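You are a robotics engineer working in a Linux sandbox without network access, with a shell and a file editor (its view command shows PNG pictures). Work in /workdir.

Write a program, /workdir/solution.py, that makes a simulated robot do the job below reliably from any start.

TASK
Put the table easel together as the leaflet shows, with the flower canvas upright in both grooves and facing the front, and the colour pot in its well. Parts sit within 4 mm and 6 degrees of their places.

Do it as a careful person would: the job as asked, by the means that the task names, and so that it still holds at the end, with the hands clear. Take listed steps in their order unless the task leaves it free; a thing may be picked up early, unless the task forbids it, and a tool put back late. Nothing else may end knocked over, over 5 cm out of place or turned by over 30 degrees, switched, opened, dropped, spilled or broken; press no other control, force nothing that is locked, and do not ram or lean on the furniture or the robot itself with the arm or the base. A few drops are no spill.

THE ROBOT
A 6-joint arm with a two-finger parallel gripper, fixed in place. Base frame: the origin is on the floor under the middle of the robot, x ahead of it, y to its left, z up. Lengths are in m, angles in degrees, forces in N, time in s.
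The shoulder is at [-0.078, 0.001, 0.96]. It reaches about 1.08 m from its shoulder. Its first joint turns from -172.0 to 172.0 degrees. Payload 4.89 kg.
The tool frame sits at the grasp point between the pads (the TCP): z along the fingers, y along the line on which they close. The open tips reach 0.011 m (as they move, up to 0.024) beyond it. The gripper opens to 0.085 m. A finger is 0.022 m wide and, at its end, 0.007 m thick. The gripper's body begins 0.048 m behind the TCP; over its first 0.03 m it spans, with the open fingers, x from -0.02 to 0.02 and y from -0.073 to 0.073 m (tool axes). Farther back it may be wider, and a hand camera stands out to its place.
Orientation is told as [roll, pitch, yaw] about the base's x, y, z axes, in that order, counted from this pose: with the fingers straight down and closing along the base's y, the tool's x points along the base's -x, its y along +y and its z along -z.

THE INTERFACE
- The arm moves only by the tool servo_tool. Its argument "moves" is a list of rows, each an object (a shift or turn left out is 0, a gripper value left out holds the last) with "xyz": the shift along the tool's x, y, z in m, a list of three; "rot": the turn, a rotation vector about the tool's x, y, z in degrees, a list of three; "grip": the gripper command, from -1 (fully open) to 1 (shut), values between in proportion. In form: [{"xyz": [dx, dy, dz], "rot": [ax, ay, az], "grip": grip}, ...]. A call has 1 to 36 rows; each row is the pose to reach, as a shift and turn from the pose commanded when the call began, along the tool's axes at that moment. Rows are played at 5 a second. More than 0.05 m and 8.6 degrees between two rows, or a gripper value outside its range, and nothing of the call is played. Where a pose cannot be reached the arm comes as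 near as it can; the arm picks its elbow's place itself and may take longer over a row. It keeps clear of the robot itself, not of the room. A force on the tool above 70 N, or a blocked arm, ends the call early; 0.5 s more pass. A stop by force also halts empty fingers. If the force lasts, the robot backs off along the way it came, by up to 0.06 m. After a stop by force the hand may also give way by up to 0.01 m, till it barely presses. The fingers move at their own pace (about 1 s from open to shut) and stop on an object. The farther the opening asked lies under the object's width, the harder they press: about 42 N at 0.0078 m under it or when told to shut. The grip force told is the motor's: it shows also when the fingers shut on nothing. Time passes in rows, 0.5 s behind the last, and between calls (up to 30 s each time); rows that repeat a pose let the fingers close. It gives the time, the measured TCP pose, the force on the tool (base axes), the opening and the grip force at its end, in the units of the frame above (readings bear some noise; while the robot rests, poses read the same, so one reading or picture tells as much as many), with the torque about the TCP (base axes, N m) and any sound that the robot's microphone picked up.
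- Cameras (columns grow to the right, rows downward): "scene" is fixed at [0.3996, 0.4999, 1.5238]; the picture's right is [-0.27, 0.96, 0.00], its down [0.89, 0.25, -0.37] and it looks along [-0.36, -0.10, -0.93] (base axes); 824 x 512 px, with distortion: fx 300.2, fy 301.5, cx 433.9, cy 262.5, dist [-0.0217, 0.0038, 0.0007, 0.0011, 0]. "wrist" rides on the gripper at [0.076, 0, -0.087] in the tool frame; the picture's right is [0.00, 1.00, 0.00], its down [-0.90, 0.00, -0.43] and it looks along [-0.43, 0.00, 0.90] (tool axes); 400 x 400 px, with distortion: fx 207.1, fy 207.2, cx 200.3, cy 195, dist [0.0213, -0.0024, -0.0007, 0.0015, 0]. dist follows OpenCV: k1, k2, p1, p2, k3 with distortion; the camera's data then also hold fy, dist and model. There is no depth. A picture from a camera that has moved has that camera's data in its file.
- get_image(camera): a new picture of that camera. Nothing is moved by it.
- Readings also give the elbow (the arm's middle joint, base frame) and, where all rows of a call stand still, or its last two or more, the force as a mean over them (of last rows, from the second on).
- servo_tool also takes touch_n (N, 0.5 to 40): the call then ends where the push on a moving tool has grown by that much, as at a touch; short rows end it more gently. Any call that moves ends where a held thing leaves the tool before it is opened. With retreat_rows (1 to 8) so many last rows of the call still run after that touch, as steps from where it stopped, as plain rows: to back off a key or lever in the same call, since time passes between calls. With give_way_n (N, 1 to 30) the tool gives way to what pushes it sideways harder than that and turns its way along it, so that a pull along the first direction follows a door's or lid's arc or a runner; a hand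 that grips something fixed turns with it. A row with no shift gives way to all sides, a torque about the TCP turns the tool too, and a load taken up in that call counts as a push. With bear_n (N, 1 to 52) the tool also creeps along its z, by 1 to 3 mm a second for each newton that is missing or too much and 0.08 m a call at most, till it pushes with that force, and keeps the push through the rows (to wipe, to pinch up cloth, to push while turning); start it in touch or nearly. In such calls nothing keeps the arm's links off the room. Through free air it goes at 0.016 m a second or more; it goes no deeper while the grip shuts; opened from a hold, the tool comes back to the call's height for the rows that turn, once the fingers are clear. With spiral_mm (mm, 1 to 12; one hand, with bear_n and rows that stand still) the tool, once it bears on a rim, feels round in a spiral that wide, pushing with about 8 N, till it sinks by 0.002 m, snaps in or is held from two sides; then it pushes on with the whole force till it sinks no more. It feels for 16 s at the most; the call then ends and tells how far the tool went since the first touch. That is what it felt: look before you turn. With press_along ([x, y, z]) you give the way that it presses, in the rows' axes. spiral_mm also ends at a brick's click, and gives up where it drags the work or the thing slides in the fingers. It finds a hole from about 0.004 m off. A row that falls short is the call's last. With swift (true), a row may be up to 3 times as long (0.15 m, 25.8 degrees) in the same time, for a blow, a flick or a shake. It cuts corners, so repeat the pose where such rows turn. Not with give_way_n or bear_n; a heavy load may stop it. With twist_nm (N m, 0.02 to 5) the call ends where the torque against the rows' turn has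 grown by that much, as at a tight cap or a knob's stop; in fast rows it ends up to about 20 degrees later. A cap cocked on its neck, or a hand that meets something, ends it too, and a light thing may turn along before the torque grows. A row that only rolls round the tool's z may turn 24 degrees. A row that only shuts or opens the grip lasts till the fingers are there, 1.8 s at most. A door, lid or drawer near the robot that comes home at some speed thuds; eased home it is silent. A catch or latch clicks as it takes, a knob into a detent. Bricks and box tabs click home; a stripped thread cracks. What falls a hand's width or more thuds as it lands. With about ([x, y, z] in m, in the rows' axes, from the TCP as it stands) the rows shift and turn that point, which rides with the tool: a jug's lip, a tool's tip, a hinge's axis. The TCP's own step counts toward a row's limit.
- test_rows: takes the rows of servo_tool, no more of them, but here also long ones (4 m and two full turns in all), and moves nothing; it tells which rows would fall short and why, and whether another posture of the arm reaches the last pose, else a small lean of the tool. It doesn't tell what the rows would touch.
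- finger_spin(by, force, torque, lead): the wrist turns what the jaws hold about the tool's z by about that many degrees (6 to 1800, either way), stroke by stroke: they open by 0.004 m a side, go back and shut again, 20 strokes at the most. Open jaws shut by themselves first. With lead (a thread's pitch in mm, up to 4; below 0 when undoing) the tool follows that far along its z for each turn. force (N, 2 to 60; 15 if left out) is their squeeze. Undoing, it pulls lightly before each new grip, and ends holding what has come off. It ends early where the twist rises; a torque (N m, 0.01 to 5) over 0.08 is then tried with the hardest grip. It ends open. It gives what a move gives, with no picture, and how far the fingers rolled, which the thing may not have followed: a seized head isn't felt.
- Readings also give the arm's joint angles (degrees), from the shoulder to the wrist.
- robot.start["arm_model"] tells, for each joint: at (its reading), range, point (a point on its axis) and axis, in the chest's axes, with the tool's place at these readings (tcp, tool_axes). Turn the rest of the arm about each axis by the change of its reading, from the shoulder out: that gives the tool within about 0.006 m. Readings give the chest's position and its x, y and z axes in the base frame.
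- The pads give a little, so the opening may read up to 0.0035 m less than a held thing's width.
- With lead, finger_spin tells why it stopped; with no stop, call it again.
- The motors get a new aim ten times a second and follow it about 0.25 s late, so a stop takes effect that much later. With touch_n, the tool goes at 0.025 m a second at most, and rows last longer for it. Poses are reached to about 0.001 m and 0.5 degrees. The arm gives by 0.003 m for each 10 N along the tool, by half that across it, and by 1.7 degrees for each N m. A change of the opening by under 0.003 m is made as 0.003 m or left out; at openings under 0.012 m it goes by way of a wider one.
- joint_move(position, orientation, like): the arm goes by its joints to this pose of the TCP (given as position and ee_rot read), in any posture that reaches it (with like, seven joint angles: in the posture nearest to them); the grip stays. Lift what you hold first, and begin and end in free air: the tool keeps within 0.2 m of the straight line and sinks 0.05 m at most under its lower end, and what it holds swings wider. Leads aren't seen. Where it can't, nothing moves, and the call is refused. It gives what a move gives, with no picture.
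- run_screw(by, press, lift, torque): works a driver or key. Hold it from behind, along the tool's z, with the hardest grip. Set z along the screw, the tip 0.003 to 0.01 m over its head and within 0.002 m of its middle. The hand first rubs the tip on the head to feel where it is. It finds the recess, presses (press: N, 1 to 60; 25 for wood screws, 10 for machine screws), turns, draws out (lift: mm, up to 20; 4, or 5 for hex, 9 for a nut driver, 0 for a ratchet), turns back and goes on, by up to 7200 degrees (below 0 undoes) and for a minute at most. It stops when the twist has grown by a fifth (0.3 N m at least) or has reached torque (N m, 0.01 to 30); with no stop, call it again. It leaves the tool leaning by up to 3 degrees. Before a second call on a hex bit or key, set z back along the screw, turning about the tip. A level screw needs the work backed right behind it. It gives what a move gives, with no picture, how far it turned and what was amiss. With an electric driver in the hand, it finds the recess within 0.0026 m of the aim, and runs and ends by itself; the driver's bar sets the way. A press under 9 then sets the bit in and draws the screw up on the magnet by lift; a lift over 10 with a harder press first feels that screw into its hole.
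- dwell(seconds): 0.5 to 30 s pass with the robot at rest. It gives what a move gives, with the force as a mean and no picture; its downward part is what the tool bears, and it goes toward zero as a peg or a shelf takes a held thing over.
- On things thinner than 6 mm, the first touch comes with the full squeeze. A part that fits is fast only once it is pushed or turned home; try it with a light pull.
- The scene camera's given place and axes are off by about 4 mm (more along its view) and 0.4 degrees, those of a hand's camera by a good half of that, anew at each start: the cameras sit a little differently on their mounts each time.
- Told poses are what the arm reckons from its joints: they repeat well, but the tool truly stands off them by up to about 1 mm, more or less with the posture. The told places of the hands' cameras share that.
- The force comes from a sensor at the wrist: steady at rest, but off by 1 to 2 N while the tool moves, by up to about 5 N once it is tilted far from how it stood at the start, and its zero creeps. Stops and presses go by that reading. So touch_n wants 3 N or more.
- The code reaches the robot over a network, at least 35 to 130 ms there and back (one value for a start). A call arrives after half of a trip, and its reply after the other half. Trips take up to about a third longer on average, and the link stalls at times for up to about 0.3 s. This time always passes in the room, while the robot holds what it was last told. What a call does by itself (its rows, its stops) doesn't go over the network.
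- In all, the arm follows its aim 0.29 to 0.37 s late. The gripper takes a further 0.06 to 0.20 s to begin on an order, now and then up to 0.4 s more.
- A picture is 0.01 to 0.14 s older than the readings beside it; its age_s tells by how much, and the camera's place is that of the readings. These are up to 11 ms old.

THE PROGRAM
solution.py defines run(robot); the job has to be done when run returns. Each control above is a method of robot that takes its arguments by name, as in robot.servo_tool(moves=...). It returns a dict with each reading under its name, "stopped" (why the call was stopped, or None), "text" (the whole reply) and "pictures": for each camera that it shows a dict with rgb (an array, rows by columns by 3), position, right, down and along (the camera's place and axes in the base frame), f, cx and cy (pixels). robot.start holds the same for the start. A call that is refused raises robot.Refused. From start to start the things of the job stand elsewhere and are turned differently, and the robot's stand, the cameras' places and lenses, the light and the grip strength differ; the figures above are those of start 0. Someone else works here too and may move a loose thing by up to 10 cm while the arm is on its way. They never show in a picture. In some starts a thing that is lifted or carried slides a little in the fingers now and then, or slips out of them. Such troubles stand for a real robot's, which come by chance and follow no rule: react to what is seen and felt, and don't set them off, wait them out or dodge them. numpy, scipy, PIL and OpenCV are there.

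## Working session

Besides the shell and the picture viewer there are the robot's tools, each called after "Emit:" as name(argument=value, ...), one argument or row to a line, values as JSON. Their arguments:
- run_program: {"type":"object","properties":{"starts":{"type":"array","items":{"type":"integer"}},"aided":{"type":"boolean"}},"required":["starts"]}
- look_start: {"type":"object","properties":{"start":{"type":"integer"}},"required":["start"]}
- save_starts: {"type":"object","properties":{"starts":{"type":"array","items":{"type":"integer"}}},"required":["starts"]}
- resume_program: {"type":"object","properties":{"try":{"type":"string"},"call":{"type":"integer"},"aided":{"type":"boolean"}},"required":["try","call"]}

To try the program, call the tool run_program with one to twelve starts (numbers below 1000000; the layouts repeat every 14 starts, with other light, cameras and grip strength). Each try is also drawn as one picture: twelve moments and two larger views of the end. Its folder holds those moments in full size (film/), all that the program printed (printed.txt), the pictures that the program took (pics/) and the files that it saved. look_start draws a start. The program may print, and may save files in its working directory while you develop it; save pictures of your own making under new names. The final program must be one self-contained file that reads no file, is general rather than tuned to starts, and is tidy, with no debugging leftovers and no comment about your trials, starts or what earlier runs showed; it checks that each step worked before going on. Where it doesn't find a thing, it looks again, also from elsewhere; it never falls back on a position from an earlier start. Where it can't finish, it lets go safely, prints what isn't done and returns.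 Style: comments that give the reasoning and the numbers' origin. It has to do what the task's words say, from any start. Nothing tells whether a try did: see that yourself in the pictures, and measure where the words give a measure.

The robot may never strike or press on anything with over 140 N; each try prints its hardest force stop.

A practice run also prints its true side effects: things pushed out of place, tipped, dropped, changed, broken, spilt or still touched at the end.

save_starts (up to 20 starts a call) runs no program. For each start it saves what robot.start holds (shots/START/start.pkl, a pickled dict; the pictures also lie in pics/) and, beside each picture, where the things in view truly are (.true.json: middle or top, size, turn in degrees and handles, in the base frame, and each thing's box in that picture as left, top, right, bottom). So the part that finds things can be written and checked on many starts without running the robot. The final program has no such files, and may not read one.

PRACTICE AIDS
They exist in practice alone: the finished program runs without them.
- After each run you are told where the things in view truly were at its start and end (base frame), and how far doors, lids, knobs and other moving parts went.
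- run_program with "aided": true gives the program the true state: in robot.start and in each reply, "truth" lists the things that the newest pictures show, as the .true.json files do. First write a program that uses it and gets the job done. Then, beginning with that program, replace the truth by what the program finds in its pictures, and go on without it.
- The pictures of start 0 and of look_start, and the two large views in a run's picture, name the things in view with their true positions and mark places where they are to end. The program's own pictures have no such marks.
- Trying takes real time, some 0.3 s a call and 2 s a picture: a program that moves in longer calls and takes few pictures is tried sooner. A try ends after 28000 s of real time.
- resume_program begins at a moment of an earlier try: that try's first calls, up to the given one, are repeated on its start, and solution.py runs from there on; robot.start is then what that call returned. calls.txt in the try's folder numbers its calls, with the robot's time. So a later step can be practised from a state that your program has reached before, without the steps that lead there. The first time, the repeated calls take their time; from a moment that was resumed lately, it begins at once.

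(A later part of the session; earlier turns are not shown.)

```bash
cd /workdir && cat src/f_parts.py src/g_room.py src/h_find.py
```

```text
# ----------------------------------------------------------------------------
# The loose parts: how each is held and where it goes
# ----------------------------------------------------------------------------

Grasp = collections.namedtuple("Grasp", "cost tool width skew")  # tool: the tool's pose in the part's frame


def pinches(width, spots, tilts, depths, flips=(0,), skews=(0,), asides=(0,), closing=np.eye(4), cost=0):
    """Grasps from the part's top that close along its y axis, unless `closing` turns them.

    The hand tilts about the closing line. Its tips reach a depth past a spot, and lie aside of it (all in mm).
    A skewed hand leans across the closing line too: it reaches farther, but holds the part by its edges.
    The first of each list of choices is the best one.
    """
    grasps = []
    for (i, spot), (j, depth), (k, flip), tilt, skew, aside in itertools.product(
            enumerate(spots), enumerate(depths), enumerate(flips), tilts, skews, asides):
        # The pads, 22 mm wide, have to reach 3 mm past a round part's axis, or they squeeze the part out.
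        if depth * abs(np.sin(np.radians(tilt))) + (11 - abs(aside)) * abs(np.cos(np.radians(tilt))) > 2.9:
            tool = (frame(np.array(spot) * MM) @ closing @ turn(X, skew) @ turn(Y, tilt) @ turn(Z, flip)
                    @ DOWN @ shift(aside * MM, 0, depth * MM - fingertip(width * MM)))
            worse = 0.7 * ((i + 1) // 2) + 0.8 * j + 0.3 * k + abs(skew) / 5 + abs(aside) / 7
            grasps.append(Grasp(cost + worse, tool, width * MM, skew))
    return grasps


@dataclasses.dataclass(eq=False)
class Part:
    name: str
    shape: Shape
    material: str
    rests: list       # which of its axes may point up while it lies loose, in the order of their use for mounting it
    spins: int        # how many turns about its z look alike; 24 stands for a round part
    grasps: list
    seat: np.ndarray  # its place on the finished easel, in the foot's frame
    entry: float      # how far above the seat it first meets its holes, groove or well
    side: int = 0     # -1 or 1 for the left or the right post and its knob
    pose: np.ndarray = None  # as last seen; None while it is lost or in the hand
    seated: bool = False
    upset: bool = False      # something went wrong with it, so it may lie any way

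    @property
    def round(self):
        return self.spins > 2

    @property
    def coloured(self):
        """Points that show the material's colour. Of the pot only the lid does; its label is white."""
        core = self.shape.core
        return core[core[:, 2] > 24 * MM] if self.shape is POT else core

    def rank(self, pose):
        """Which of its rests the part is in at this pose; one past the last if it leans."""
        up = pose[2, :3]
        up = np.array([np.hypot(*up[:2]), 0, up[2]]) if self.round else up
        return next((k for k, rest in enumerate(self.rests) if angle(up, rest) < 10), len(self.rests))


def make_kit():
    """The loose parts in the leaflet's order."""
    leans, any_tilt, skews = range(-45, 46, 15), range(-165, 181, 15), (0, 12, -12, 18, -18, 26, -26)
    # For a part that has toppled: from its underside, or from any side with the fingers on its top and its underside.
    both, inverted, all_round, flatwise = (0, 180), (135, 180, -135), range(-135, 181, 45), turn(X, 90)

    def post(name, side):
        grasps = pinches(12, [(0, 0, 148)], range(-120, 121, 15), (16, 8, 3, -2, -5))
        return Part(name, POST, "beech", [X], 24, grasps, shift(side * PITCH, 0, 6 * MM), 30 * MM, side)

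    def knob(name, side):
        grasps = pinches(24, [(0, 0, 10)], any_tilt, (7.5, 6, 4, 1), asides=(0, 5, -5))
        return Part(name, KNOB, "red", [Z, X, -Z], 24, grasps, shift(side * PITCH, 0, 162 * MM), 14 * MM, side)

    def along(height):
        return [(x, 0, height) for x in (0, 18, -18, 36, -36, 50, -50)]

    # Spanned from its tray's edge to its back, the ledge hangs level. By its well it is held off its centre of mass.
    # By its rails or its ends it can only be moved about the board, as the camera would come down on a post.
    ends = [(77, 0, 7), (-77, 0, 7)]
    grasps = (pinches(76, [(0, -24, 8)], (0,) + inverted, (6, 3), both)
              + pinches(40, [(0, -40.5, 9)], [0], [3], both, closing=turn(Z, -90), cost=12)
              + pinches(28, along(14)[3:], leans, (6, 3, 0), both, skews, cost=3)
              + pinches(28, ends, all_round, (5, -3), both, cost=9)
              + pinches(14, ends, all_round, (6, 0), both, closing=flatwise, cost=9))
    ledge = Part("ledge", LEDGE, "walnut", [Z, X, -X, -Z, -Y], 1, grasps, shift(z=36 * MM), 140 * MM)
    canvas = Part("canvas", CANVAS, "canvas", [Z], 1, pinches(12, along(74), leans, (14, 6), both),
                  shift(z=50 * MM), 6 * MM)
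    grasps = (pinches(28, along(12), leans, (9, 6, 3), skews=skews) + pinches(28, along(6), inverted, (6, 3))
              + pinches(20, along(10), all_round, (6, 3), both, closing=flatwise))
    bar = Part("clamp bar", BAR, "walnut", [Z, X, -X, -Z, Y, -Y], 2, grasps, shift(z=134 * MM), 36 * MM)
    pot = Part("colour pot", POT, "pot", [Z, X, -Z], 24, pinches(31, [(0, 0, 20)], any_tilt, (6, 4, 1)),
               ledge.seat @ frame(WELL), 7.5 * MM)
    return [post("right post", 1), post("left post", -1), ledge, canvas, bar,
            knob("right knob", 1), knob("left knob", -1), pot]


# ----------------------------------------------------------------------------
# What stands where, and how the hand gets round it
# ----------------------------------------------------------------------------

TRAVEL_MARGIN = 18 * MM  # kept free round the hand and its load on the way, as the arm rounds corners
FLOOR_MARGIN = 1.5 * MM  # fingertips may come this near to the board or the table
LINK_RADIUS = 55 * MM    # the wrist's housings and the forearm


class Room:
    def __init__(self, arm):
        self.arm = arm
        self.board = None
        self.fixtures = {}  # shape: pose
        self.foot = Part("foot", FOOT, "beech", [Z], 1, [], np.eye(4), 0)
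        self.parts = make_kit()
        self.load = None  # what the hand carries: (shape, pose in the tool frame)

    def set_board(self, board):
        self.board = board
        self.fixtures = {POST_STAND: board @ POST_STAND_ON_BOARD, CANVAS_STAND: board @ CANVAS_STAND_ON_BOARD}

    def part(self, shape, side=0):
        return next(part for part in self.parts if part.shape is shape and part.side == side)

    def place(self, part):
        """Where the part belongs on the finished easel."""
        return self.foot.pose @ part.seat

    def correction(self, part):
        """The least move that takes the part from where it is to its place."""
        place, step = self.place(part), 1e-3 if part.round else 360 / part.spins
        return place @ turn(Z, step * round(heading(inverse(place) @ part.pose) / step)) @ inverse(part.pose)

    def misfit(self, part):
        """How far a part is off its place, as a share of the 4 mm and 6 degrees that the task allows."""
        move, middle = self.correction(part), apply(part.pose, part.shape.middle)
        turned = np.degrees(np.linalg.norm(untwist(move)[3:]))
        return max(np.linalg.norm(apply(move, middle) - middle) / (4 * MM), turned / 6)

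    def entered(self, part):
        """Whether the part is in its seat or on the way in, as when it has slipped from the fingers just above."""
        move, middle = self.correction(part), apply(part.pose, part.shape.middle)
        way = apply(move, middle) - middle
        return (np.hypot(*way[:2]) < 8 * MM and -way[2] < part.entry - 1 * MM
                and np.linalg.norm(untwist(move)[3:]) < np.radians(15))

    @contextlib.contextmanager
    def built_up_to(self, part):
        """The room as it will be when this part's turn has come."""
        earlier = {other: other.pose for other in self.parts[:self.parts.index(part)] if not other.seated}
        for other in earlier:
            other.pose = self.place(other)
        try:
            yield
        finally:
            for other, pose in earlier.items():
                other.pose = pose

    def things(self, *without):
        """The fixtures and the parts whose places are known, as (shape, pose)."""
        return list(self.fixtures.items()) + [(part.shape, part.pose) for part in [self.foot] + self.parts
                                              if part.pose is not None and part not in without]

    def over_table(self, points):
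        """Which points lie over the stretch of the table on which a part may be."""
        local = apply(inverse(self.board), points)
        return (BACKGROUND.distance(local) > -10 * MM) & (local[..., 1] > TABLE.boxes[0, 1, 0])

    def floor_gap(self, points):
        local = apply(inverse(self.board), points)
        return np.minimum(BOARD.distance(local), TABLE.distance(local)).min()

    def gap(self, points, *without):
        """The least distance from the points to anything but the floor, up to 0.1 m."""
        least = min(0.1, BACKGROUND.distance(apply(inverse(self.board), points)).min())
        for shape, pose in self.things(*without):
            local = apply(inverse(pose), points)
            local = local[((local - shape.middle) ** 2).sum(1) < (shape.radius + max(least, 0)) ** 2]
            if len(local):
                least = min(least, shape.distance(local).min())
        return least

    def in_sight(self, eye, points, *without):
        """The share of the points that nothing hides from the eye."""
        hidden = [shape.hides(apply(inverse(pose), points), apply(inverse(pose), eye), -0.7 * MM)
                  for shape, pose in self.things(*without)]
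        return 1 - np.any(hidden, axis=0).mean()

    def reachable(self, tool):
        """The posture for this tool pose, if there is one that keeps the wrist off everything."""
        posture = self.arm.posture(tool)
        if posture is None or min(self.gap(posture.links), self.floor_gap(posture.links)) < LINK_RADIUS + 10 * MM:
            return None
        return posture

    def body(self, tool, opening=None):
        """Points all over the hand and its load."""
        points = hand(opening or self.arm.gap)[1].skin
        if self.load is not None:
            points = np.vstack([points, apply(self.load[1], self.load[0].skin)])
        return apply(tool, points)

    def clearance(self, tool, opening=None):
        points = self.body(tool, opening)
        return min(self.gap(points), self.floor_gap(points))

    def raised(self, tool, height):
        """The tool lifted to the height, and drawn in toward the shoulder as far as the reach demands."""
        if height <= tool[2, 3]:
            return tool
        inward = unit((self.arm.shoulder - tool[:3, 3]) * [1, 1, 0])
        for pull in np.arange(0, 0.16, 0.01):
            lifted = frame((height - tool[2, 3]) * Z + pull * inward) @ tool
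            if self.arm.posture(lifted):
                return lifted
        return shift(z=height - tool[2, 3]) @ tool

    def route(self, start, end, lowest=None, tight=1 * MM):
        """Rows from start to end over the lowest arch that is free, or None.

        The straight way down to the end needs only the tight margin, as does the way up from the start.
        """
        postures = [self.arm.posture(start), self.arm.posture(end)]
        # The wrist can't roll right round, which decides the way that the hand turns.
        yaw_change = None if None in postures else np.diff([p.base - p.roll for p in postures])[0]
        near_start = min(1 * MM, self.clearance(start) - 1 * MM)
        step = 30 * MM if self.load else 45 * MM
        lowest = lowest or min(start[2, 3], end[2, 3])
        for height in np.arange(lowest, self.board[2, 3] + 0.48, 0.02):
            up, over = self.raised(start, height), self.raised(end, height)
            middle = between(up, over, step, 7.5, yaw_change)
            short = apart(start, end) < 40 * MM and len(middle) < 4
            margin = min([TRAVEL_MARGIN] + [self.clearance(tool) for tool in (start, end) if short])
            legs = [(middle, margin - 2 * MM)]
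            legs = [(between(start, up, step, 7.5), near_start)] * (up is not start) + legs
            legs += [(between(over, end, step, 7.5), tight)] * (over is not end)
            # An arm that starts in an awkward posture is allowed the rows that lead out of it.
            postured = itertools.dropwhile(lambda tool: not (postures[0] or self.arm.posture(tool)),
                                           (tool for rows, _ in legs for tool in rows))
            if all(map(self.reachable, postured)) and all(self.clearance(tool) >= margin
                                                          for rows, margin in legs for tool in rows):
                # A repeated row at each corner lets the lagging arm catch up.
                return [tool for rows, _ in legs for tool in rows + rows[-1:]]
        return None

    def travel(self, tool, **options):
        # On longer ways the load passes over a thing as tall as the pot, should someone have put one there.
        here = self.arm.aim
        sag = here[2, 3] - self.body(here)[:, 2].min()
        lowest = max(min(here[2, 3], tool[2, 3]), self.board[2, 3] + 50 * MM + sag)
        rows = self.route(here, tool, lowest if apart(here, tool) > 60 * MM else None)
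        if rows is None:
            raise Trouble("found no free way for the hand")
        stopped = self.arm.play(rows, **options)
        if stopped:
            raise Trouble(stopped)

    def viewpoints(self, target, distance, yaw, slant):
        """Free tool poses that show the target just beyond the fingertips, those most like the wish first.

        The yaw is the bearing of the view.
        """
        # The part of the picture that the fingers leave free lies 13 degrees off the tool's axis.
        spot = self.arm.mount[:3, 3] + turn(Y, -13)[:3, 2] * distance
        changes = itertools.product(range(-180, 180, 15), (-15, 0, 15, 30, 45), (0, 0.05, 0.1))
        for swing, tilt, back in sorted(changes, key=lambda c: abs(c[0]) / 3 + abs(c[1] - slant) + 400 * c[2]):
            tool = frame(target) @ turn(Z, yaw + swing) @ turn(Y, -tilt) @ DOWN @ frame(-spot - back * Z)
            if self.reachable(tool) and self.clearance(tool, FULL_OPENING) > TRAVEL_MARGIN + 10 * MM:
                yield tool


# ----------------------------------------------------------------------------
# Finding parts in pictures
# ----------------------------------------------------------------------------

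Sighting = collections.namedtuple("Sighting", "score pose")
CONVINCING = 0.4  # for the share of the edges that show, times the share of the outline with the right colour


class Finder:
    def __init__(self, room, white_point):
        self.room, self.white_point = room, white_point

    def colour(self, part, shot):
        if part.material not in shot.masks:
            shot.masks[part.material] = likeness(shot, self.white_point, part.material)
        return shot.masks[part.material]

    def showing(self, part, pose, shots, share=0.25):
        """Those shots in which the part would show at this pose."""
        points, others = apply(pose, part.shape.core), self.room.things(part)
        return [shot for shot in shots if shot.sees(points, others).mean() > share]

    def judge(self, part, guess, shots, doubt, pivot=None, in_front=False):
        """Fits the part near the guess, and scores how well its edges and its colour agree."""
        shots = shots if in_front else self.showing(part, guess, shots)
        others = [] if in_front else self.room.things(part)
        if not shots:
            return Sighting(0.0, guess)
        pose, agreement = fit(part.shape, guess, shots, doubt, others, pivot)
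        points = apply(pose, part.coloured)
        fills = [shot.sample(self.colour(part, shot), points[None])[0][seen].mean() if seen.any() else 0
                 for shot in shots for seen in [shot.sees(points, others)]]
        note("judge", part.name, np.array(agreement) * 100, np.array(fills) * 100, err(part.shape, pose))
        # The foot's top is so like the board in colour that only its edges tell.
        return Sighting(np.mean(agreement) * (0.7 if part.shape is FOOT else min(fills)), pose)

    def lay(self, part, rough):
        """The part at rest on the board or the table, near this rough pose, and how far off that may be."""
        shape, board = part.shape, self.room.board
        up, middle = rough[2, :3], apply(rough, shape.middle)
        axes = [Z, -Z, unit(up * [1, 1, 0])] if part.round else [X, Y, Z, -X, -Y, -Z]
        swing = Rotation.align_vectors([Z], [rough[:3, :3] @ max(axes, key=lambda axis: axis @ up)])[0]
        pose = frame(middle, swing.as_matrix() @ rough[:3, :3]) @ frame(-shape.middle)
        pose = shift(z=board[2, 3] - apply(pose, shape.corners)[:, 2].min()) @ pose
        share = (BOARD.distance(apply(inverse(board) @ pose, shape.core) * [1, 1, 0] - 4 * MM * Z) < 0).mean()
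        if 0 < share < 0.7:
            return shift(z=-3 * MM) @ pose, spread((5, 5, 3), (4, 4, 6))  # astride the board's edge
        tilt = 1.2 if shape is POST else 0.3  # the posts are loose in their stand
        return shift(z=0 if share else BOARD.boxes[0, 2, 0]) @ pose, spread((5, 5, 0.7), (tilt, tilt, 6))

    def confirm(self, part, rough, shots):
        """Fits the part near a rough pose: at rest on the floor or, if it is upset, also leaning on something."""
        guess, doubt = self.lay(part, rough)
        sightings = [self.judge(part, guess, shots, doubt)]
        if part.upset:
            leaning = self.judge(part, rough, shots, spread(3, 3))
            # A free fit always hugs the edges a little better, without being the truer for it.
            sightings.append(leaning._replace(score=leaning.score - 0.05))
        return max(sightings, key=lambda sighting: sighting.score)

    def homes(self, part):
        """The places that the board is laid out to give the part, which are worth a look first."""
        places = {FOOT: [FOOT_ON_BOARD], CANVAS: [CANVAS_STAND_ON_BOARD],
                  POST: [POST_STAND_ON_BOARD @ shift(side * 35 * MM) for side in (1, -1)]}
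        return [self.room.board @ place for place in places.get(part.shape, [])]

    def level_guesses(self, part, shots, centre, half_x, half_y):
        """Poses at which the part's footprint, standing or lying as it was laid out, matches its colour."""
        board, others = self.room.board, self.room.things(part)
        for up in part.rests[:2 if part.round else 1]:
            rest = part.shape.resting(up)
            height = apply(rest, part.shape.corners)[:, 2].max()
            level = max(height / 2, height - 15 * MM)
            chart = Chart(frame(centre * [1, 1, 0] + (board[2, 3] + level - 3 * MM) * Z, board[:3, :3]),
                          half_x, half_y, 2.5 * MM)
            values, count = chart.paint(shots, lambda shot: self.colour(part, shot), others)

            def footprint(points):
                return np.any([part.shape.distance(apply(inverse(rest), points + z * Z)) < 0
                               for z in np.linspace(2 * MM, height - 2 * MM, 3)], axis=0)

            yaws = [0] if up is Z and part.round else range(0, 360, 6 if part.shape.radius > 0.05 else 30)
            score, yaw = chart.match(values, (count > 0) & self.room.over_table(chart.points), footprint,
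                                     part.shape.radius, 10 * MM, yaws)
            for value, place in chart.peaks(score, yaw, 2, 0.02):
                if value > 0.2:
                    yield from (place @ turn(Z, flip) @ rest for flip in ((0,) if up is Z else (0, 180)))

    def carve(self, part, shots, points):
        """How well each point in the room has the part's colour in all the shots that see it."""
        others = self.room.things(part)
        seen = np.array([shot.sees(points, others) for shot in shots])
        colours = np.array([shot.sample(self.colour(part, shot), points) for shot in shots])
        # Fewer than two views tell little either way.
        belief = np.where(seen, colours, 1).min(0) * np.array([0.15, 0.3, 1])[seen.sum(0).clip(0, 2)]
        return belief * self.room.over_table(points)

    def free_guesses(self, part, shots, centre, half_x, half_y):
        """Poses of any attitude in which the part fills space that has its colour from all sides."""
        board, shape, cell = self.room.board, part.shape, max(3 * MM, half_x / 120)
        chart = Chart(frame(centre * [1, 1, 0] + (board[2, 3] - 7 * MM) * Z, board[:3, :3]), half_x, half_y, cell)
        volume = np.array([self.carve(part, shots, chart.points + z * Z) for z in np.arange(0, 0.2, cell)]).T
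        volume = ndimage.gaussian_filter(volume, 0.7) + ndimage.gaussian_filter(volume, 2.5)
        random, points, count = np.random.default_rng(0), (part.coloured[:100] - shape.middle) / cell, 1200

        def merit(middles, turns):
            cells = middles[:, None] + points @ turns.as_matrix().transpose(0, 2, 1)
            return ndimage.map_coordinates(volume, cells.transpose(2, 0, 1), order=1).mean(1)

        # A swarm of poses starts where the colour is, and each climbs by ever smaller random steps.
        odds = volume.ravel().astype(float) ** 6 + 1e-12
        middles = np.c_[np.unravel_index(random.choice(volume.size, count, p=odds / odds.sum()), volume.shape)] * 1.0
        turns = Rotation.random(count, random_state=0)
        merits = merit(middles, turns)
        for step in np.geomspace(0.4, 0.02, 80):
            moved = middles + random.normal(size=(count, 3)) * step * shape.radius / cell / 2
            turned = Rotation.from_rotvec(random.normal(size=(count, 3)) * step) * turns
            trials = merit(moved, turned)
            better = trials > merits
            middles[better], turns[better], merits[better] = moved[better], turned[better], trials[better]
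        # Colour alone does not tell which side is up, so all the unlike poses go on to be judged by their edges.
        kept = []
        for k in np.argsort(-merits)[:count // 2]:
            axes = turns[k].as_matrix()
            marks = np.r_[middles[k] * cell / (15 * MM), 2.2 * axes[:, 2], 2.2 * axes[:, 1] * (not part.round)]
            if len(kept) < 24 and merits[k] > 0.5 and all(np.linalg.norm(marks - other) > 1 for other in kept):
                kept.append(marks)
                yield chart.pose @ frame(chart.local[0, 0] + middles[k] * cell, axes) @ frame(-shape.middle)

    def search(self, part, shots, *stretch):
        """The convincing sightings of the part in a stretch of the table (centre, half x, half y), the best first."""
        found = [self.confirm(part, home, shots) for home in self.homes(part)]
        if not any(sighting.score > CONVINCING for sighting in found):
            found += [self.confirm(part, guess, shots) for guess in self.level_guesses(part, shots, *stretch)]
        if part.upset:
            guesses = [self.room.place(part), *self.free_guesses(part, shots, *stretch)]
            # The turn about a part's long axis is the least sure.
            doubt = spread(4, np.where(np.ptp(part.shape.corners, axis=0) > 0.1, 12, 12 if part.shape.radius < 0.03 else 3))
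            rough = [self.judge(part, guess, shots, doubt, guess @ frame(part.shape.middle)) for guess in guesses]
            found += [self.confirm(part, pose, shots) for _, pose in sorted(rough, key=lambda s: -s.score)[:4]]
        return sorted((s for s in found if s.score > CONVINCING), key=lambda sighting: -sighting.score)

    def painted(self, pose, shots):
        """The share of the canvas's front that is brightly coloured, were it at this pose; 0 if unseen."""
        face = Chart(pose @ shift(0, -6 * MM, 45 * MM) @ turn(X, 90), 50 * MM, 35 * MM, 2 * MM)
        shares = []
        for shot in shots:
            seen = shot.sees(face.points, self.room.things(self.room.part(CANVAS)))
            if seen.mean() > 0.4 and angle(shot.eye - face.pose[:3, 3], face.pose[:3, 2]) < 72:
                colours = shot.sample(shot.log, face.points)[seen]
                tints = colours - colours.mean(1, keepdims=True)
                shares.append((np.linalg.norm(tints - np.median(tints, axis=0), axis=1) > 0.1).mean())
        return max(shares, default=0.0)
```

```bash
cd /workdir && cat src/h_plan.py src/i_look.py
```

```text
# ----------------------------------------------------------------------------
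# Choosing grasps
# ----------------------------------------------------------------------------

MAX_LEAN = 50        # degrees; further over, the hand's body comes too near the table
STANDOFF = 55 * MM   # the fingers come in and leave along their own axis for this far

Hold = collections.namedtuple("Hold", "cost grasp tool opening")
Transfer = collections.namedtuple("Transfer", "cost take put")


class Planner:
    def __init__(self, room):
        self.room = room

    def leeway(self, part, tool, grasp, opening, rise):
        """The hand's least clearance while it comes in open, and while it carries the part `rise` upward."""
        room, least = self.room, np.inf
        stations = [(tool @ shift(z=-back), opening) for back in np.linspace(0, STANDOFF, 4)]
        stations += [(shift(z=up) @ stations[-1][0], opening) for up in (0.03, 0.06, 0.09) if lean(tool) > 5]
        stations += [(shift(z=up) @ tool, grasp.width) for up in np.linspace(0, rise, 2 + int(rise / 0.03))]
        for station, width in stations:
            points = apply(station, hand(width)[1].skin)
            if room.floor_gap(points) < FLOOR_MARGIN or not room.reachable(station):
                return 0.0
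            least = min(least, room.gap(points, part))
            if least < 1 * MM:
                break
        return least

    def hold(self, part, grasp, pose, rise, spare, limit=np.inf):
        """The best way to have the hand in this grasp with the part at this pose, or None.

        `spare` lists by how much the fingers might open beyond the part's width, the most first.
        """
        options = []
        for spin in np.arange(part.spins) * 360 / part.spins:
            tool = pose @ turn(Z, spin) @ grasp.tool
            posture = lean(tool) < MAX_LEAN and abs(tool[2, 1]) < 0.45 and self.room.arm.posture(tool)
            if posture:
                # Upright is best, with the tips level, the wrist's roll near its middle and the elbow well bent.
                cost = ((lean(tool) / 25) ** 2 + 8 * abs(tool[2, 1]) + (posture.roll / 150) ** 2
                        + 2 * ramp(posture.elbow, 35, 14))
                options += [(cost + 0.7 * k, tool, min(grasp.width + extra, FULL_OPENING))
                            for k, extra in enumerate(spare)]
        best = None
        for cost, tool, opening in sorted(options, key=lambda option: option[0]):
            if cost >= limit:
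                break
            leeway = self.leeway(part, tool, grasp, opening, rise)
            cost += 5 * ramp(leeway, 7 * MM, 1 * MM)
            if leeway >= 1 * MM and cost < limit:
                best, limit = Hold(cost, grasp, tool, opening), cost
        return best

    def take(self, part, grasp, pose, limit=np.inf):
        return self.hold(part, grasp, pose, 40 * MM, (26 * MM, 12 * MM), limit)

    def put(self, part, grasp, pose, rise, limit=np.inf):
        return self.hold(part, grasp, pose, rise + 15 * MM, (14 * MM, 8 * MM), limit)

    def transfer(self, part, start, goal, rise, grasps, limit=np.inf):
        """The best of the grasps for taking the part from the start to the goal, or None."""
        best = None

        def least_cost(grasp):
            return grasp.cost + (lean(goal @ grasp.tool) / 25) ** 2

        for grasp in sorted(grasps, key=least_cost):
            take = least_cost(grasp) < limit and self.take(part, grasp, start, limit - least_cost(grasp))
            put = take and self.put(part, grasp, goal, rise, limit - grasp.cost - take.cost)
            if put:
                limit = grasp.cost + take.cost + put.cost
                best = Transfer(limit, take, put)
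        return best

    def direct(self, part, start, limit=np.inf):
        """The best way from the start straight to the part's seat, once its turn has come."""
        with self.room.built_up_to(part):
            return self.transfer(part, start, self.room.place(part), part.entry,
                                 [grasp for grasp in part.grasps if not grasp.skew], limit)

    def press(self, part):
        """A tool pose in which the shut fingertips, or their lower edge, rest on the knob's top once it is home."""
        top = frame(np.r_[part.pose[:2, 3], self.room.place(part)[2, 3] + KNOB_HEIGHT])
        for tilt, edge in ((0, 0), (15, 10 * MM), (30, 10 * MM)):
            hold = self.hold(part, Grasp(0, turn(Y, tilt) @ DOWN @ shift(edge, 0, -fingertip(0)), 0, 0), top, 0.03, [0])
            if hold:
                return hold.tool
        raise Trouble(f"the {part.name}'s top is out of reach")

    def regrip(self, part):
        """The best hold on a part that sits on the easel."""
        best, limit = None, np.inf
        for grasp in part.grasps:
            hold = not grasp.skew and self.hold(part, grasp, part.pose, 0, (14 * MM, 8 * MM), limit - grasp.cost)
            if hold:
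                best, limit = hold, grasp.cost + hold.cost
        return best

    def free_places(self, part):
        """For each free spot in the board's front half, the part's possible resting poses there."""
        room, middle = self.room, apply(part.pose, part.shape.middle)
        spots = [room.board @ shift(x, y) for x in np.arange(-0.25, 0.26, 0.05) for y in (-0.05, -0.09, -0.01)]
        # Best is a short way off, toward the robot.
        wish = 0.8 * middle + 0.2 * room.arm.shoulder
        for spot in sorted(spots, key=lambda spot: np.hypot(*(spot[:3, 3] - wish)[:2])):
            poses = [spot @ shift(z=3 * MM) @ turn(Z, yaw) @ part.shape.resting(up) for up in part.rests
                     for yaw in ([0] if up is Z and part.spins > 2 else range(0, 360, 30))]
            yield [pose for pose in poses if room.gap(apply(pose, part.shape.skin), part) > 25 * MM
                   and (np.abs(apply(inverse(room.board) @ pose, part.shape.corners)[:, :2]) < (0.32, 0.14)).all()]

    def stopover(self, part):
        """A transfer to a place from which a second grasp gets the part to its seat, or None."""
        firsts = [grasp for grasp in part.grasps if self.take(part, grasp, part.pose)]
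        for poses in self.free_places(part) if firsts else ():
            best, limit = None, np.inf
            for pose in poses:
                first = self.transfer(part, part.pose, pose, 0, firsts, limit)
                second = first and self.direct(part, pose, limit - first.cost)
                if second:
                    best, limit = first, first.cost + second.cost
            if best:
                return best
        return None


# ----------------------------------------------------------------------------
# Looking about with the hand camera
# ----------------------------------------------------------------------------

# Views of the whole table, as (x, y, bearing) in the board's frame. The later sweeps look into what the first one hides.
SWEEPS = [[(-0.27, 0.02, 90), (0, 0.02, 90), (0.24, 0.02, 90)],
          [(0.3, 0.08, 30), (0.05, 0.12, 0), (-0.1, 0.12, 180), (-0.35, 0.08, 150)],
          [(-0.45, 0.1, 90), (-0.15, 0.15, -90), (0.1, 0.15, -90), (0.4, -0.05, 0)]]
# Views all round the foot, as (distance, bearing, slant). They tell a shifted camera from a turned one.
CALIBRATION_VIEWS = [(0.17, 90, 0), (0.2, 0, 15), (0.33, -90, 0), (0.17, -90, -15), (0.2, 180, 0), (0.25, 90, 30)]
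NEARBY = 0.14   # someone may move a thing by 0.1 m
PAINTED = 0.06  # the flowers cover over a tenth of the canvas's front


class Lookout:
    """Keeps the room's model true to what the cameras show."""

    def __init__(self, arm, room):
        self.arm, self.room = arm, room
        self.finder = None

    def look(self, target, distance, bearing, slant=0, part=None):
        """A shot of the target; with a part, from where little hides that part. The bearing counts on the board."""
        room = self.room
        tools = list(itertools.islice(room.viewpoints(target, distance, heading(room.board) + bearing, slant),
                                      40 if part else 3))
        if part:
            points = apply(part.pose, part.shape.core)
            tools.sort(key=lambda tool: -min(0.8, room.in_sight(apply(tool, self.arm.mount[:3, 3]), points, part)))
        for tool in tools[:3]:
            if room.route(self.arm.aim, tool, tight=10 * MM):
                room.travel(tool)
                if self.arm.gap < FULL_OPENING - 3 * MM:  # open fingers hide the least
                    self.arm.grip(FULL_OPENING)
                return self.arm.shoot()
        raise Trouble("found no place to look from")

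    def survey(self, sweep):
        return [self.look(apply(self.room.board, [x, y, 0]), 0.42, bearing) for x, y, bearing in sweep]

    def first_glances(self):
        """Shots that might show the board: from where the arm stands, then from higher up and to either side."""
        arm = self.arm
        shots = [arm.scene(), arm.shoot()]
        yield shots
        high = shift(z=0.15) @ arm.aim
        for swing in (0, -30, -60, 30, 60):
            tool = frame(arm.shoulder) @ turn(Z, swing) @ frame(-arm.shoulder) @ high
            if arm.posture(tool) and not arm.glide(tool):
                shots += [arm.scene(), arm.shoot()]
                yield shots

    def find_board(self):
        """Measures the board, and returns the shots that show it."""
        room = self.room
        for shots in self.first_glances():
            for _ in range(2):
                score, room.board = guess_board(shots)
                if score < 0.35:
                    break
                # Till the kit has been found, the hand keeps above its tallest part.
                room.fixtures = {Shape([slab(400, -200, 200, 0, 190)], spacing=500): room.board}
                shots = self.survey(SWEEPS[0])
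                room.board, agreement = fit(BOARD, guess_board(shots)[1], shots, spread((8, 8, 4), (0.1, 0.1, 2)))
                note("board", score, np.array(agreement) * 100)
                if np.mean(agreement) > 0.6:
                    room.set_board(room.board)
                    self.finder = Finder(room, board_colour(shots, room.board))
                    return shots
        raise Trouble("the work board is not to be seen")

    def search_table(self, part, shots):
        return self.finder.search(part, shots, apply(self.room.board, [0, 0.05, 0]), 0.6, 0.28)

    def take_stock(self):
        """Finds the board and the parts, and calibrates the hand camera on the foot."""
        room, arm, foot = self.room, self.arm, self.room.foot
        overview = self.find_board()
        for shots in itertools.chain([overview], map(self.survey, SWEEPS[1:])):
            for part in [foot] + room.parts:
                found = part.pose is None and self.search_table(part, shots)
                if found:
                    part.pose = found[0].pose
            if all(part.pose is not None for part in [foot] + room.parts):
                break
        if foot.pose is None:
            raise Trouble("the easel's foot is not to be found")
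        shots = overview + [self.look(apply(foot.pose, 36 * MM * Z), *view) for view in CALIBRATION_VIEWS]
        arm.mount, foot.pose = calibrate(shots, arm.mount, FOOT, foot.pose, room.things(foot))
        note("calibrated", untwist(inverse(arm.told_mount) @ arm.mount) * 1000, err(FOOT, foot.pose))
        level = shift(z=foot.pose[2, 3] - room.board[2, 3]) @ room.board
        room.set_board(fit(BOARD, level, overview, spread((4, 4, 0.1), (0.05, 0.05, 0.5)))[0])
        note("board", untwist(room.board) * 1000)
        self.refresh(overview)

    def refresh(self, shots, *without):
        """Follows up the loose parts that ought to show in the shots."""
        for part in self.room.parts:
            if part.pose is not None and not part.seated and part not in without:
                clear = self.finder.showing(part, part.pose, shots, 0.8)
                found = clear and self.nearby(part, clear)
                if found:
                    part.pose = found.pose

    def nearby(self, part, shots):
        """A sighting of the part where it was last seen, or else not far from there, or None."""
        sighting = self.finder.confirm(part, part.pose, shots)
        if sighting.score > CONVINCING:
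            return sighting
        reach = NEARBY + part.shape.radius
        found = self.finder.search(part, shots, apply(part.pose, part.shape.middle), reach, reach)
        return found[0] if found else None

    def leads(self, part):
        """Places where the part may be: where it was last seen, then wherever new surveys show its like."""
        if part.pose is not None:
            yield part.pose
        for sweep in SWEEPS:
            shots = self.survey(sweep)
            self.refresh(shots, part)
            for sighting in self.search_table(part, shots)[:2]:
                yield sighting.pose

    def locate(self, part):
        """Measures a loose part from two sides, and returns these shots."""
        for part.pose in self.leads(part):
            for _ in range(2):
                middle = apply(part.pose, part.shape.middle)
                bearing = np.degrees(np.arctan2(*(middle - self.arm.shoulder)[1::-1])) - heading(self.room.board)
                shots = [self.look(middle, 0.18 + part.shape.radius, bearing + swing, 15, part) for swing in (-40, 40)]
                sighting = self.nearby(part, shots)
                if sighting is None:
                    break
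                part.pose = sighting.pose
                if np.linalg.norm(apply(part.pose, part.shape.middle) - middle) < 30 * MM:
                    self.refresh(shots, part)
                    return shots
        part.pose = None
        raise Trouble(f"the {part.name} is not to be found")

    def face_canvas(self, shots):
        """Settles which side of the canvas is its front, by the paint on it."""
        canvas = self.room.part(CANVAS)
        for flip in (None, 0, 180):
            if flip is not None:
                bearing = heading(canvas.pose) + flip + 90 - heading(self.room.board)
                shots = shots + [self.look(apply(canvas.pose, CANVAS.middle), 0.22, bearing, 30)]
            sides = [canvas.pose, canvas.pose @ turn(Z, 180)]
            paint = [self.finder.painted(pose, shots) for pose in sides]
            note("paint", paint)
            if max(paint) > PAINTED:
                canvas.pose = sides[np.argmax(paint)]
                return
        raise Trouble("the canvas shows no flowers on either side")

    def measure_seated(self, part, shots):
        """Fits a part that has been set on the easel, allowing for the play that it has there."""
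        room, place = self.room, self.room.place(part)
        if part.shape is POST:
            # It rocks about the middle of its socket.
            pivot = upended(place @ shift(z=SOCKET_DEPTH / 2), part.pose[:3, 2])
            return self.finder.judge(part, pivot @ shift(z=-SOCKET_DEPTH / 2), shots,
                                     spread((0.3, 0.3, 0.7), (1, 1, 0.01)), pivot)
        guess = upended(shift(z=place[2, 3] - part.pose[2, 3]) @ part.pose, Z)
        doubt = spread((2, 1.5, 3), (3, 3, 0.01) if part.round else (0.5, 0.5, 1.5))  # round parts may sit cocked
        if part.shape is CANVAS and room.part(BAR).seated:
            doubt = spread((0.7, 0.7, 0.2), 0.3)  # it is shut in, and only its side edges show
        return self.finder.judge(part, guess, shots, doubt, frame(apply(guess, part.shape.middle), place[:3, :3]))

    def inspect(self):
        """Measures the easel from two sides. A part that three such looks don't show there counts as loose again."""
        room, foot = self.room, self.room.foot
        unseen = [part for part in room.parts if part.seated]
        for bearings in ((55, 125), (35, 145), (75, 105)):
            facing = heading(inverse(room.board) @ foot.pose)
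            shots = [self.look(apply(foot.pose, 0.11 * Z), 0.26, facing + bearing, 45) for bearing in bearings]
            sighting = self.finder.judge(foot, foot.pose, shots, spread((2, 2, 0.05), (0.01, 0.01, 0.7)))
            found = sighting if sighting.score > 0.6 * CONVINCING else self.nearby(foot, shots)
            if found is None:
                continue
            moved, foot.pose = found.pose @ inverse(foot.pose), found.pose
            for part in room.parts:
                if part.seated:
                    part.pose = moved @ part.pose
            if found is sighting:
                for part in list(unseen):
                    seen = self.measure_seated(part, shots)
                    if seen.score > 0.6 * CONVINCING:
                        part.pose = seen.pose
                        unseen.remove(part)
                        note("misfit", part.name, "%.2f" % room.misfit(part), (inverse(room.place(part)) @ part.pose @ frame(part.shape.middle))[:3, 3] * 1000 - part.shape.middle * 1000)
                if not unseen:
                    return shots
        if found is None:
            raise Trouble("the easel is no longer to be seen")
        for part in unseen:
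            part.pose, part.seated = None, False
        return shots
```

```bash
cd /workdir && cat src/j_hand.py src/k_job.py
```

```text
# ----------------------------------------------------------------------------
# Taking, fitting and letting go
# ----------------------------------------------------------------------------

HOVER = 9 * MM   # above the first contact; from there on the part is lowered by feel
FINE = 0.8 * MM  # the arm stops 0.3 s late; with rows this short that adds 3 N to a touch
COARSE = 4 * MM
TOUCH = 3.5      # N; a knob that is pushed on a rim with 8 N tips in the fingers
# A knob's fit takes 14 N or more. Arm and fingers give 0.5 mm a newton: these overtravels press with 30 and 38 N.
OVERTRAVELS = (15 * MM, 19 * MM)
# Sideways offsets to try when a part lands on a rim. The holes catch what is within 1.1 mm of their middle.
POKES = sorted((np.array([i + j % 2 / 2, j * 0.87, 0]) * 1.6 * MM for i in range(-3, 3) for j in range(-2, 3)),
               key=np.linalg.norm)[:19]
SLIDE_REACH = 20  # px; how far a held part's edges are followed

Outline = collections.namedtuple("Outline", "offsets weight edges")


class Handler:
    def __init__(self, arm, room, lookout):
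        self.arm, self.room, self.lookout = arm, room, lookout
        self.held = None     # the part in the fingers
        self.taken = None    # the hold that it was taken with
        self.outline = None  # how it looked between the fingers when it was last measured there
        self.slid = False    # whether it has slid since it was taken

    @property
    def in_hand(self):
        return self.room.load[1]

    def carried(self):
        """The held part's pose in the room."""
        return self.arm.tool @ self.in_hand

    def gripping(self):
        return self.held is not None and self.arm.gap > self.taken.grasp.width - 5 * MM

    def last_look(self, part):
        """Makes sure that nobody has moved the part since it was measured, and returns the shot."""
        finder, shot = self.lookout.finder, self.arm.shoot()
        if not part.seated and finder.showing(part, part.pose, [shot]):
            if finder.judge(part, part.pose, [shot], spread(1, 1)).score < 0.75 * CONVINCING:
                raise Trouble(f"the {part.name} is no longer where it was")
        return shot

    def grasp(self, part, hold, shots=()):
        """Takes hold of the part. With the shots that it was measured in, it is measured anew on the way in."""
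        arm, room, tool = self.arm, self.room, hold.tool
        arm.grip(hold.opening)
        room.travel(tool @ shift(z=-STANDOFF))
        if shots:
            pose = self.lookout.finder.confirm(part, part.pose, shots + [self.last_look(part)]).pose
            tool, part.pose = pose @ inverse(part.pose) @ tool, pose
            arm.glide(tool @ shift(z=-STANDOFF), COARSE)
        if arm.creep(tool, 5) and apart(arm.tool, tool) > 2 * MM:
            raise Trouble(f"the fingers met something on their way to the {part.name}")
        self.last_look(part)
        arm.grip(0)
        # In a sound grip the opening reads within 0.5 mm of the width; a skewed hand spans the part's edges.
        if not -1.5 * MM < arm.gap - hold.grasp.width < (7 if hold.grasp.skew else 2.5) * MM:
            arm.grip(hold.opening)
            raise Trouble(f"the fingers did not get the {part.name}")
        # Closing centres the part between the pads, but does not make up for where the hand fell short.
        room.load = (part.shape, frame(apply(inverse(arm.tool), tool[:3, 3]) * [1, 0, 1]) @ inverse(hold.grasp.tool))
        self.held, self.taken, self.slid, part.pose = part, hold._replace(tool=arm.tool), False, None

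    def shoot_load(self):
        """A shot of the held part, placed in the tool frame."""
        shot = self.arm.shoot()
        note("truth", err(self.held.shape, shot.tool @ self.in_hand))
        shot.camera, shot.tool, shot.gap = self.arm.mount, np.eye(4), self.taken.grasp.width
        return shot

    def pads(self):
        """The middle of the pads' grip in the tool frame, its z turned about the closing line to point down."""
        down = -self.arm.tool[2, :3]
        return shift(z=fingertip(self.taken.grasp.width) - 8 * MM) @ turn(Y, np.degrees(np.arctan2(down[0], down[2])))

    def measure_load(self, shot, guess, doubt):
        """Fits the held part, and notes where each of its edges lies in the picture and how clear it is."""
        part = self.held
        sighting = self.lookout.finder.judge(part, guess, [shot], doubt, self.pads(), in_front=True)
        if sighting.score < 0.6 * CONVINCING:
            raise Trouble(f"the {part.name} does not sit in the fingers as it should")
        self.room.load = (part.shape, sighting.pose)
        note("truth2", err(part.shape, self.carried()))
        offsets, clearness = Edges(shot, part.shape, sighting.pose, [], 2).nearest()
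        edges = Edges(shot, part.shape, sighting.pose, [], SLIDE_REACH)
        edges.weight *= clearness
        self.outline = Outline(offsets[:, None], edges.weight / edges.support(offsets[:, None]), edges)

    def pick_up(self, part, hold, shots):
        """Grasps the part, measures it between the fingers while it still stands, and lifts it."""
        self.grasp(part, hold, shots)
        # One view tells distance only to 2 mm, so the picture may mend the planned grasp by little.
        self.measure_load(self.shoot_load(), self.in_hand, spread((0.5, 0.3, 0.5), (0.3 + abs(hold.grasp.skew), 0.5, 0.5)))
        self.lift()
        self.check_hold()

    def lift(self):
        """Straight up, till the load is out of whatever it stood in."""
        arm, room = self.arm, self.room
        rise = 25 * MM
        while rise < 0.18 and room.reachable(shift(z=rise + 10 * MM) @ arm.aim):
            if room.gap(apply(shift(z=rise) @ self.carried(), self.held.shape.skin)) > 10 * MM:
                break
            rise += 10 * MM
        if arm.creep(shift(z=rise) @ arm.aim, 10):
            raise Trouble(f"the {self.held.name} did not come up")

    def check_hold(self):
        """Finds out whether the part has slid in the fingers, and if so, how it sits now."""
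        part, outline = self.held, self.outline
        if not self.gripping():
            raise Trouble(f"the {part.name} slipped out of the fingers")
        shot = self.shoot_load()
        edges = Edges(shot, part.shape, self.in_hand, [], SLIDE_REACH)
        edges.weight = outline.weight
        # Flat pads leave the part free only to slide between them and to swing about the closing line.
        # It slides downward, which is another way in the hand if the hand has tilted since the part was taken.
        pads, tilted = self.pads(), np.linalg.norm(self.arm.tool[2, :3] - self.taken.tool[2, :3])
        doubt = spread((1 + 4 * tilted, 0.3, 6), (0.7 + abs(self.taken.grasp.skew) / 2, 5, 0.7))

        def likeness_after(steps):
            shifts = outline.offsets + outline.edges.jacobian(pads) @ steps.T
            return edges.support(shifts) - 0.01 * ((steps / doubt) ** 2).sum(1)

        slide = best_trial(likeness_after, doubt)
        still, slid = likeness_after(np.array([np.zeros(6), slide]))
        note("hold", "SLID" * int(slid > still + 0.1 or still < 0.45), "%.2f px" % (slid - still), "still %.2f" % still, slide * ([1000] * 3 + [57.3] * 3))
        # A new background alone makes a difference of up to 0.06, a slide of 2 mm mostly one of 0.2 or more.
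        if slid > still + 0.1 or still < 0.45:
            guess = pads @ twist(slide) @ inverse(pads) @ self.in_hand
            self.measure_load(shot, guess, doubt * (0.4 if slid > 0.6 else 1))
            self.slid = True

    def release(self, opening):
        """Opens the fingers and draws them back."""
        self.held.pose = self.carried()
        self.arm.grip(max(opening, self.arm.gap + 6 * MM))
        self.held, self.room.load = None, None
        self.back_off()

    def back_off(self):
        self.arm.creep(self.arm.aim @ shift(z=-STANDOFF), 15, 5 * MM)

    def set_down(self, put):
        """Stands the held part on the board, away from its seat."""
        arm, part, spot = self.arm, self.held, put.tool @ inverse(put.grasp.tool)
        self.room.travel(shift(z=25 * MM) @ spot @ inverse(self.in_hand))
        self.check_hold()
        tool = spot @ inverse(self.in_hand)
        rows = between(arm.aim, shift(z=5 * MM) @ tool, COARSE, 1)
        if not arm.play(rows + between(rows[-1], shift(z=-15 * MM) @ tool, FINE, 1), touch_n=TOUCH):
            raise Trouble(f"the {part.name} did not come down on the board")
        self.release(put.opening)

    def target(self, part):
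        """The part's seat, going by the parts that it rests on as they were measured."""
        room, place = self.room, self.room.place(part)
        if part.shape is POT:
            return frame(apply(room.part(LEDGE).pose, WELL), place[:3, :3])
        if part.shape in (CANVAS, BAR):
            # The canvas has to line up with the ledge's groove, and the bar's groove with the canvas's top.
            under, top = (room.part(LEDGE), 17 * MM) if part.shape is CANVAS else (room.part(CANVAS), 87 * MM)
            offset = inverse(place) @ under.pose @ shift(z=top)
            return place @ shift(y=offset[1, 3]) @ turn(Z, heading(offset))
        return place

    def way_in(self, part):
        """The part's poses, close together, from the hover to a little below its seat."""
        seat = self.target(part)

        def above(height):
            return shift(z=height) @ seat

        def top(side):
            return apply(self.room.part(POST, side).pose, POST_LENGTH * Z)

        # The posts rock in their sockets: their tops are met where they are, and then drawn upright.
        if part.shape in (LEDGE, BAR):
            # Held askew, the part catches the tops one after the other, however far apart they are.
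            askew = turn(Z, np.degrees(np.arctan2(*(top(1) - top(-1))[1::-1]))) @ turn(Y, 2.5)
            drop, mouth = 2 * PITCH * np.sin(np.radians(2.5)), part.shape.rims[0, 2]

            def over(side, depth):
                return frame(top(side) - depth * Z) @ askew @ shift(-side * PITCH, 0, -mouth)

            legs = [(over(1, -HOVER), FINE), (over(1, 4 * MM), FINE), (over(-1, 4 * MM - drop), FINE),
                    (over(-1, 3 * MM), FINE), (above(part.entry - 22 * MM), 2 * MM), (above(10 * MM), COARSE)]
        elif part.shape is KNOB:
            legs = [(frame(top(part.side) + height * Z, seat[:3, :3]), FINE) for height in (HOVER, -5 * MM)]
            legs.append((above(5 * MM), FINE))
        else:
            legs = [(above(part.entry + HOVER), FINE), (above(max(part.entry - 4 * MM, 6 * MM)), FINE),
                    (above(5 * MM), 2 * MM)]
        legs.append((above(-8 * MM), FINE))
        return [legs[0][0]] + [pose for (a, _), (b, step) in zip(legs, legs[1:]) for pose in line(a, b, step)]

    def spin(self, part, put):
        """Which of the part's look-alike turns the planned hold has it in."""
        return turn(Z, heading(inverse(self.room.place(part)) @ put.tool @ inverse(put.grasp.tool)))

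    def carry(self, part, put):
        """Takes the held part to the hover above its seat."""
        hover = self.way_in(part)[0] @ self.spin(part, put)
        self.room.travel(shift(z=10 * MM) @ hover @ inverse(self.in_hand))
        self.check_hold()
        self.arm.creep(hover @ inverse(self.in_hand), TOUCH, 2 * MM)

    def insert(self, part, put):
        """Lowers the held part into its seat by feel. Where it lands on a rim, it tries a little to the side."""
        arm = self.arm
        way = [pose @ self.spin(part, put) for pose in self.way_in(part)]

        def descend(poke, touch):
            """Returns how far above its seat the part came to rest."""
            level = self.carried()[2, 3]
            rows = [frame(poke) @ pose @ inverse(self.in_hand) for pose in way if pose[2, 3] < level + FINE / 2]
            if rows:
                arm.play(between(arm.aim, rows[0], FINE, 1) + rows[1:], touch_n=touch)
            if not self.gripping():
                raise Trouble(f"the {part.name} slipped out of the fingers")
            note("poke", poke * 1000, "height", (self.carried()[2, 3] - self.target(part)[2, 3]) * 1000, arm.force)
            return self.carried()[2, 3] - self.target(part)[2, 3]

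        # How far below the rim a part must get to count as in. A knob goes on freely for only 4 mm and then sticks.
        depth = {KNOB: 2.2 * MM, POST: 18 * MM}.get(part.shape, part.entry - 3 * MM)
        across = self.room.foot.pose[:3, 1]
        pokes = [y * MM * across for y in (0, 1, -1, 2, -2, 3, -3)] if part.shape is CANVAS else list(POKES)
        rim, landings = part.entry, []
        if self.slid and part.shape is KNOB:
            # The picture tells the slide to 2 mm only, so the post's top is gauged by a touch beside the hole.
            rim = descend(4 * MM * arm.tool[:3, 1], TOUCH)
            arm.glide(shift(z=5 * MM) @ arm.aim)
        while pokes:
            poke = pokes.pop(0)
            height = descend(poke, TOUCH)
            if height < -6 * MM:
                raise Trouble(f"the {part.name} met nothing at its seat")
            if height < rim - depth:
                if part.shape is KNOB:
                    descend(poke, 7)
                self.release(put.opening)
                part.seated = True
                return
            if height - 1 * MM > rim:
                # The part hangs lower in the fingers than it seemed, so an earlier landing may have been the seat.
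                rim = height - 1 * MM
                pokes = [earlier for level, earlier in landings if level < rim - depth][:1] + pokes
            landings.append((height, poke))
            # Far enough up to leave the groove or the well, in case the part was in it after all.
            arm.glide(shift(z=(5 * MM if part.shape in (LEDGE, BAR) else max(rim - height, 0) + 8 * MM)) @ arm.aim)
            self.check_hold()
        raise Trouble(f"the {part.name} would not go into its seat")

    def press_home(self, home):
        """Presses a knob down from its top, as it would slide in the fingers before it is home."""
        arm = self.arm
        arm.grip(0)
        self.room.travel(shift(z=22 * MM) @ home)
        for overtravel in OVERTRAVELS + (None,):
            touched = arm.creep(shift(z=-5 * MM) @ home, TOUCH, 1.5 * MM)
            height = arm.tool[2, 3] - home[2, 3]
            note("pressed", height * 1000, touched)
            if not touched or height < 2 * MM or overtravel is None:
                break
            # The arm sags outward under the load. Coming back along the same line takes the knob back with it.
            bottom = shift(z=-overtravel) @ home
            arm.play(between(arm.aim, bottom, 2 * MM, 1) + [bottom] * 3
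                     + between(bottom, shift(z=height + 2 * MM) @ home, COARSE, 1), touch_n=40)
        arm.glide(shift(z=35 * MM) @ home, 10 * MM)

    def straighten(self, part, hold):
        """Grips a part that sits off its place on the easel, and eases it there."""
        move = self.room.correction(part)
        self.grasp(part, hold)
        self.arm.creep(move @ hold.tool, 6, FINE)
        self.release(hold.opening)

    def recover(self):
        """After trouble: empties the hand and draws it clear. What is still held goes back, feeling its way."""
        arm, room = self.arm, self.room
        if self.gripping() and self.held.seated:
            self.release(self.taken.opening)
        elif self.gripping():
            with contextlib.suppress(Trouble):
                self.lift()
                room.travel(shift(z=self.held.entry * (self.held.shape is POST) + 25 * MM) @ self.taken.tool, touch_n=6)
                arm.creep(shift(z=-3 * MM) @ self.taken.tool, TOUCH, 2 * MM)
            self.release(self.taken.opening)
        else:
            self.held, room.load = None, None
            if room.clearance(arm.aim) < TRAVEL_MARGIN:
                self.back_off()


# ----------------------------------------------------------------------------
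# The job
# ----------------------------------------------------------------------------

MOUNTINGS = 6    # attempts at each part
CORRECTIONS = 2  # for each part that sits off its place
GOOD_FIT = 0.65  # of the task's tolerance; the rest is kept for what the measuring may be off by


class Job:
    def __init__(self, robot):
        self.arm = Arm(robot)
        self.room = Room(self.arm)
        self.lookout = Lookout(self.arm, self.room)
        self.planner = Planner(self.room)
        self.handler = Handler(self.arm, self.room, self.lookout)

    def mount(self, part):
        """Takes the part to its seat, by way of a free spot on the board if one grasp can't do it."""
        handler = self.handler
        for _ in range(3):
            shots = self.lookout.locate(part)
            if part.shape is CANVAS:
                self.lookout.face_canvas(shots)
            transfer = self.planner.direct(part, part.pose)
            if transfer:
                note("direct", transfer.cost, lean(transfer.take.tool), lean(transfer.put.tool))
                handler.pick_up(part, transfer.take, shots)
                handler.carry(part, transfer.put)
                handler.insert(part, transfer.put)
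                if part.shape is KNOB:
                    handler.press_home(self.planner.press(part))
                return
            transfer = self.planner.stopover(part)
            if transfer is None:
                break
            note("stopover", transfer.cost, lean(transfer.take.tool), lean(transfer.put.tool), transfer.take.grasp.skew)
            handler.pick_up(part, transfer.take, shots)
            handler.set_down(transfer.put)
        raise Trouble(f"no grasp gets the {part.name} to its seat")

    def correct(self, part):
        if part.shape is KNOB and part.pose[2, 3] - self.room.place(part)[2, 3] > 2 * MM:
            self.handler.press_home(self.planner.press(part))
            return
        hold = self.planner.regrip(part)
        if hold is None:
            raise Trouble(f"the {part.name} sits off its place, where the fingers can't get at it")
        self.handler.straighten(part, hold)

    def steps(self):
        """What to do next, as (action, part): the leaflet's order, with each part put right before the next."""
        room, tried = self.room, collections.Counter()
        while True:
            todo = [(self.correct, part) if part.seated else (self.mount, part) for part in room.parts
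                    if not part.seated or (room.misfit(part) > GOOD_FIT and tried[self.correct, part] < CORRECTIONS)]
            if not todo or tried[todo[0]] == MOUNTINGS:
                return
            tried[todo[0]] += 1
            yield todo[0]

    def assemble(self):
        self.lookout.take_stock()
        for action, part in self.steps():
            note("=====", action.__name__, part.name, part.side)
            try:
                action(part)
            except Trouble as trouble:
                print(f"Looking again: {trouble}.")
                self.handler.recover()
            shots = self.lookout.inspect()
        return shots

    def shortfalls(self, shots):
        """What the last look at the easel shows to be undone."""
        room = self.room
        for part in room.parts:
            if not part.seated:
                yield f"the {part.name} is not on the easel"
            elif room.misfit(part) > 1:
                yield f"the {part.name} sits off its place"
            elif part.shape is CANVAS and shots and self.lookout.finder.painted(part.pose, shots) < PAINTED:
                yield "the flowers don't face the front"

    def run(self):
        shots = []
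        try:
            shots = self.assemble()
        except Trouble as trouble:
            print(f"Giving up: {trouble}.")
        undone = list(self.shortfalls(shots))
        print(f"Not done: {'; '.join(undone)}." if undone else "The easel is together.")


def run(robot):
    Job(robot).run()
```

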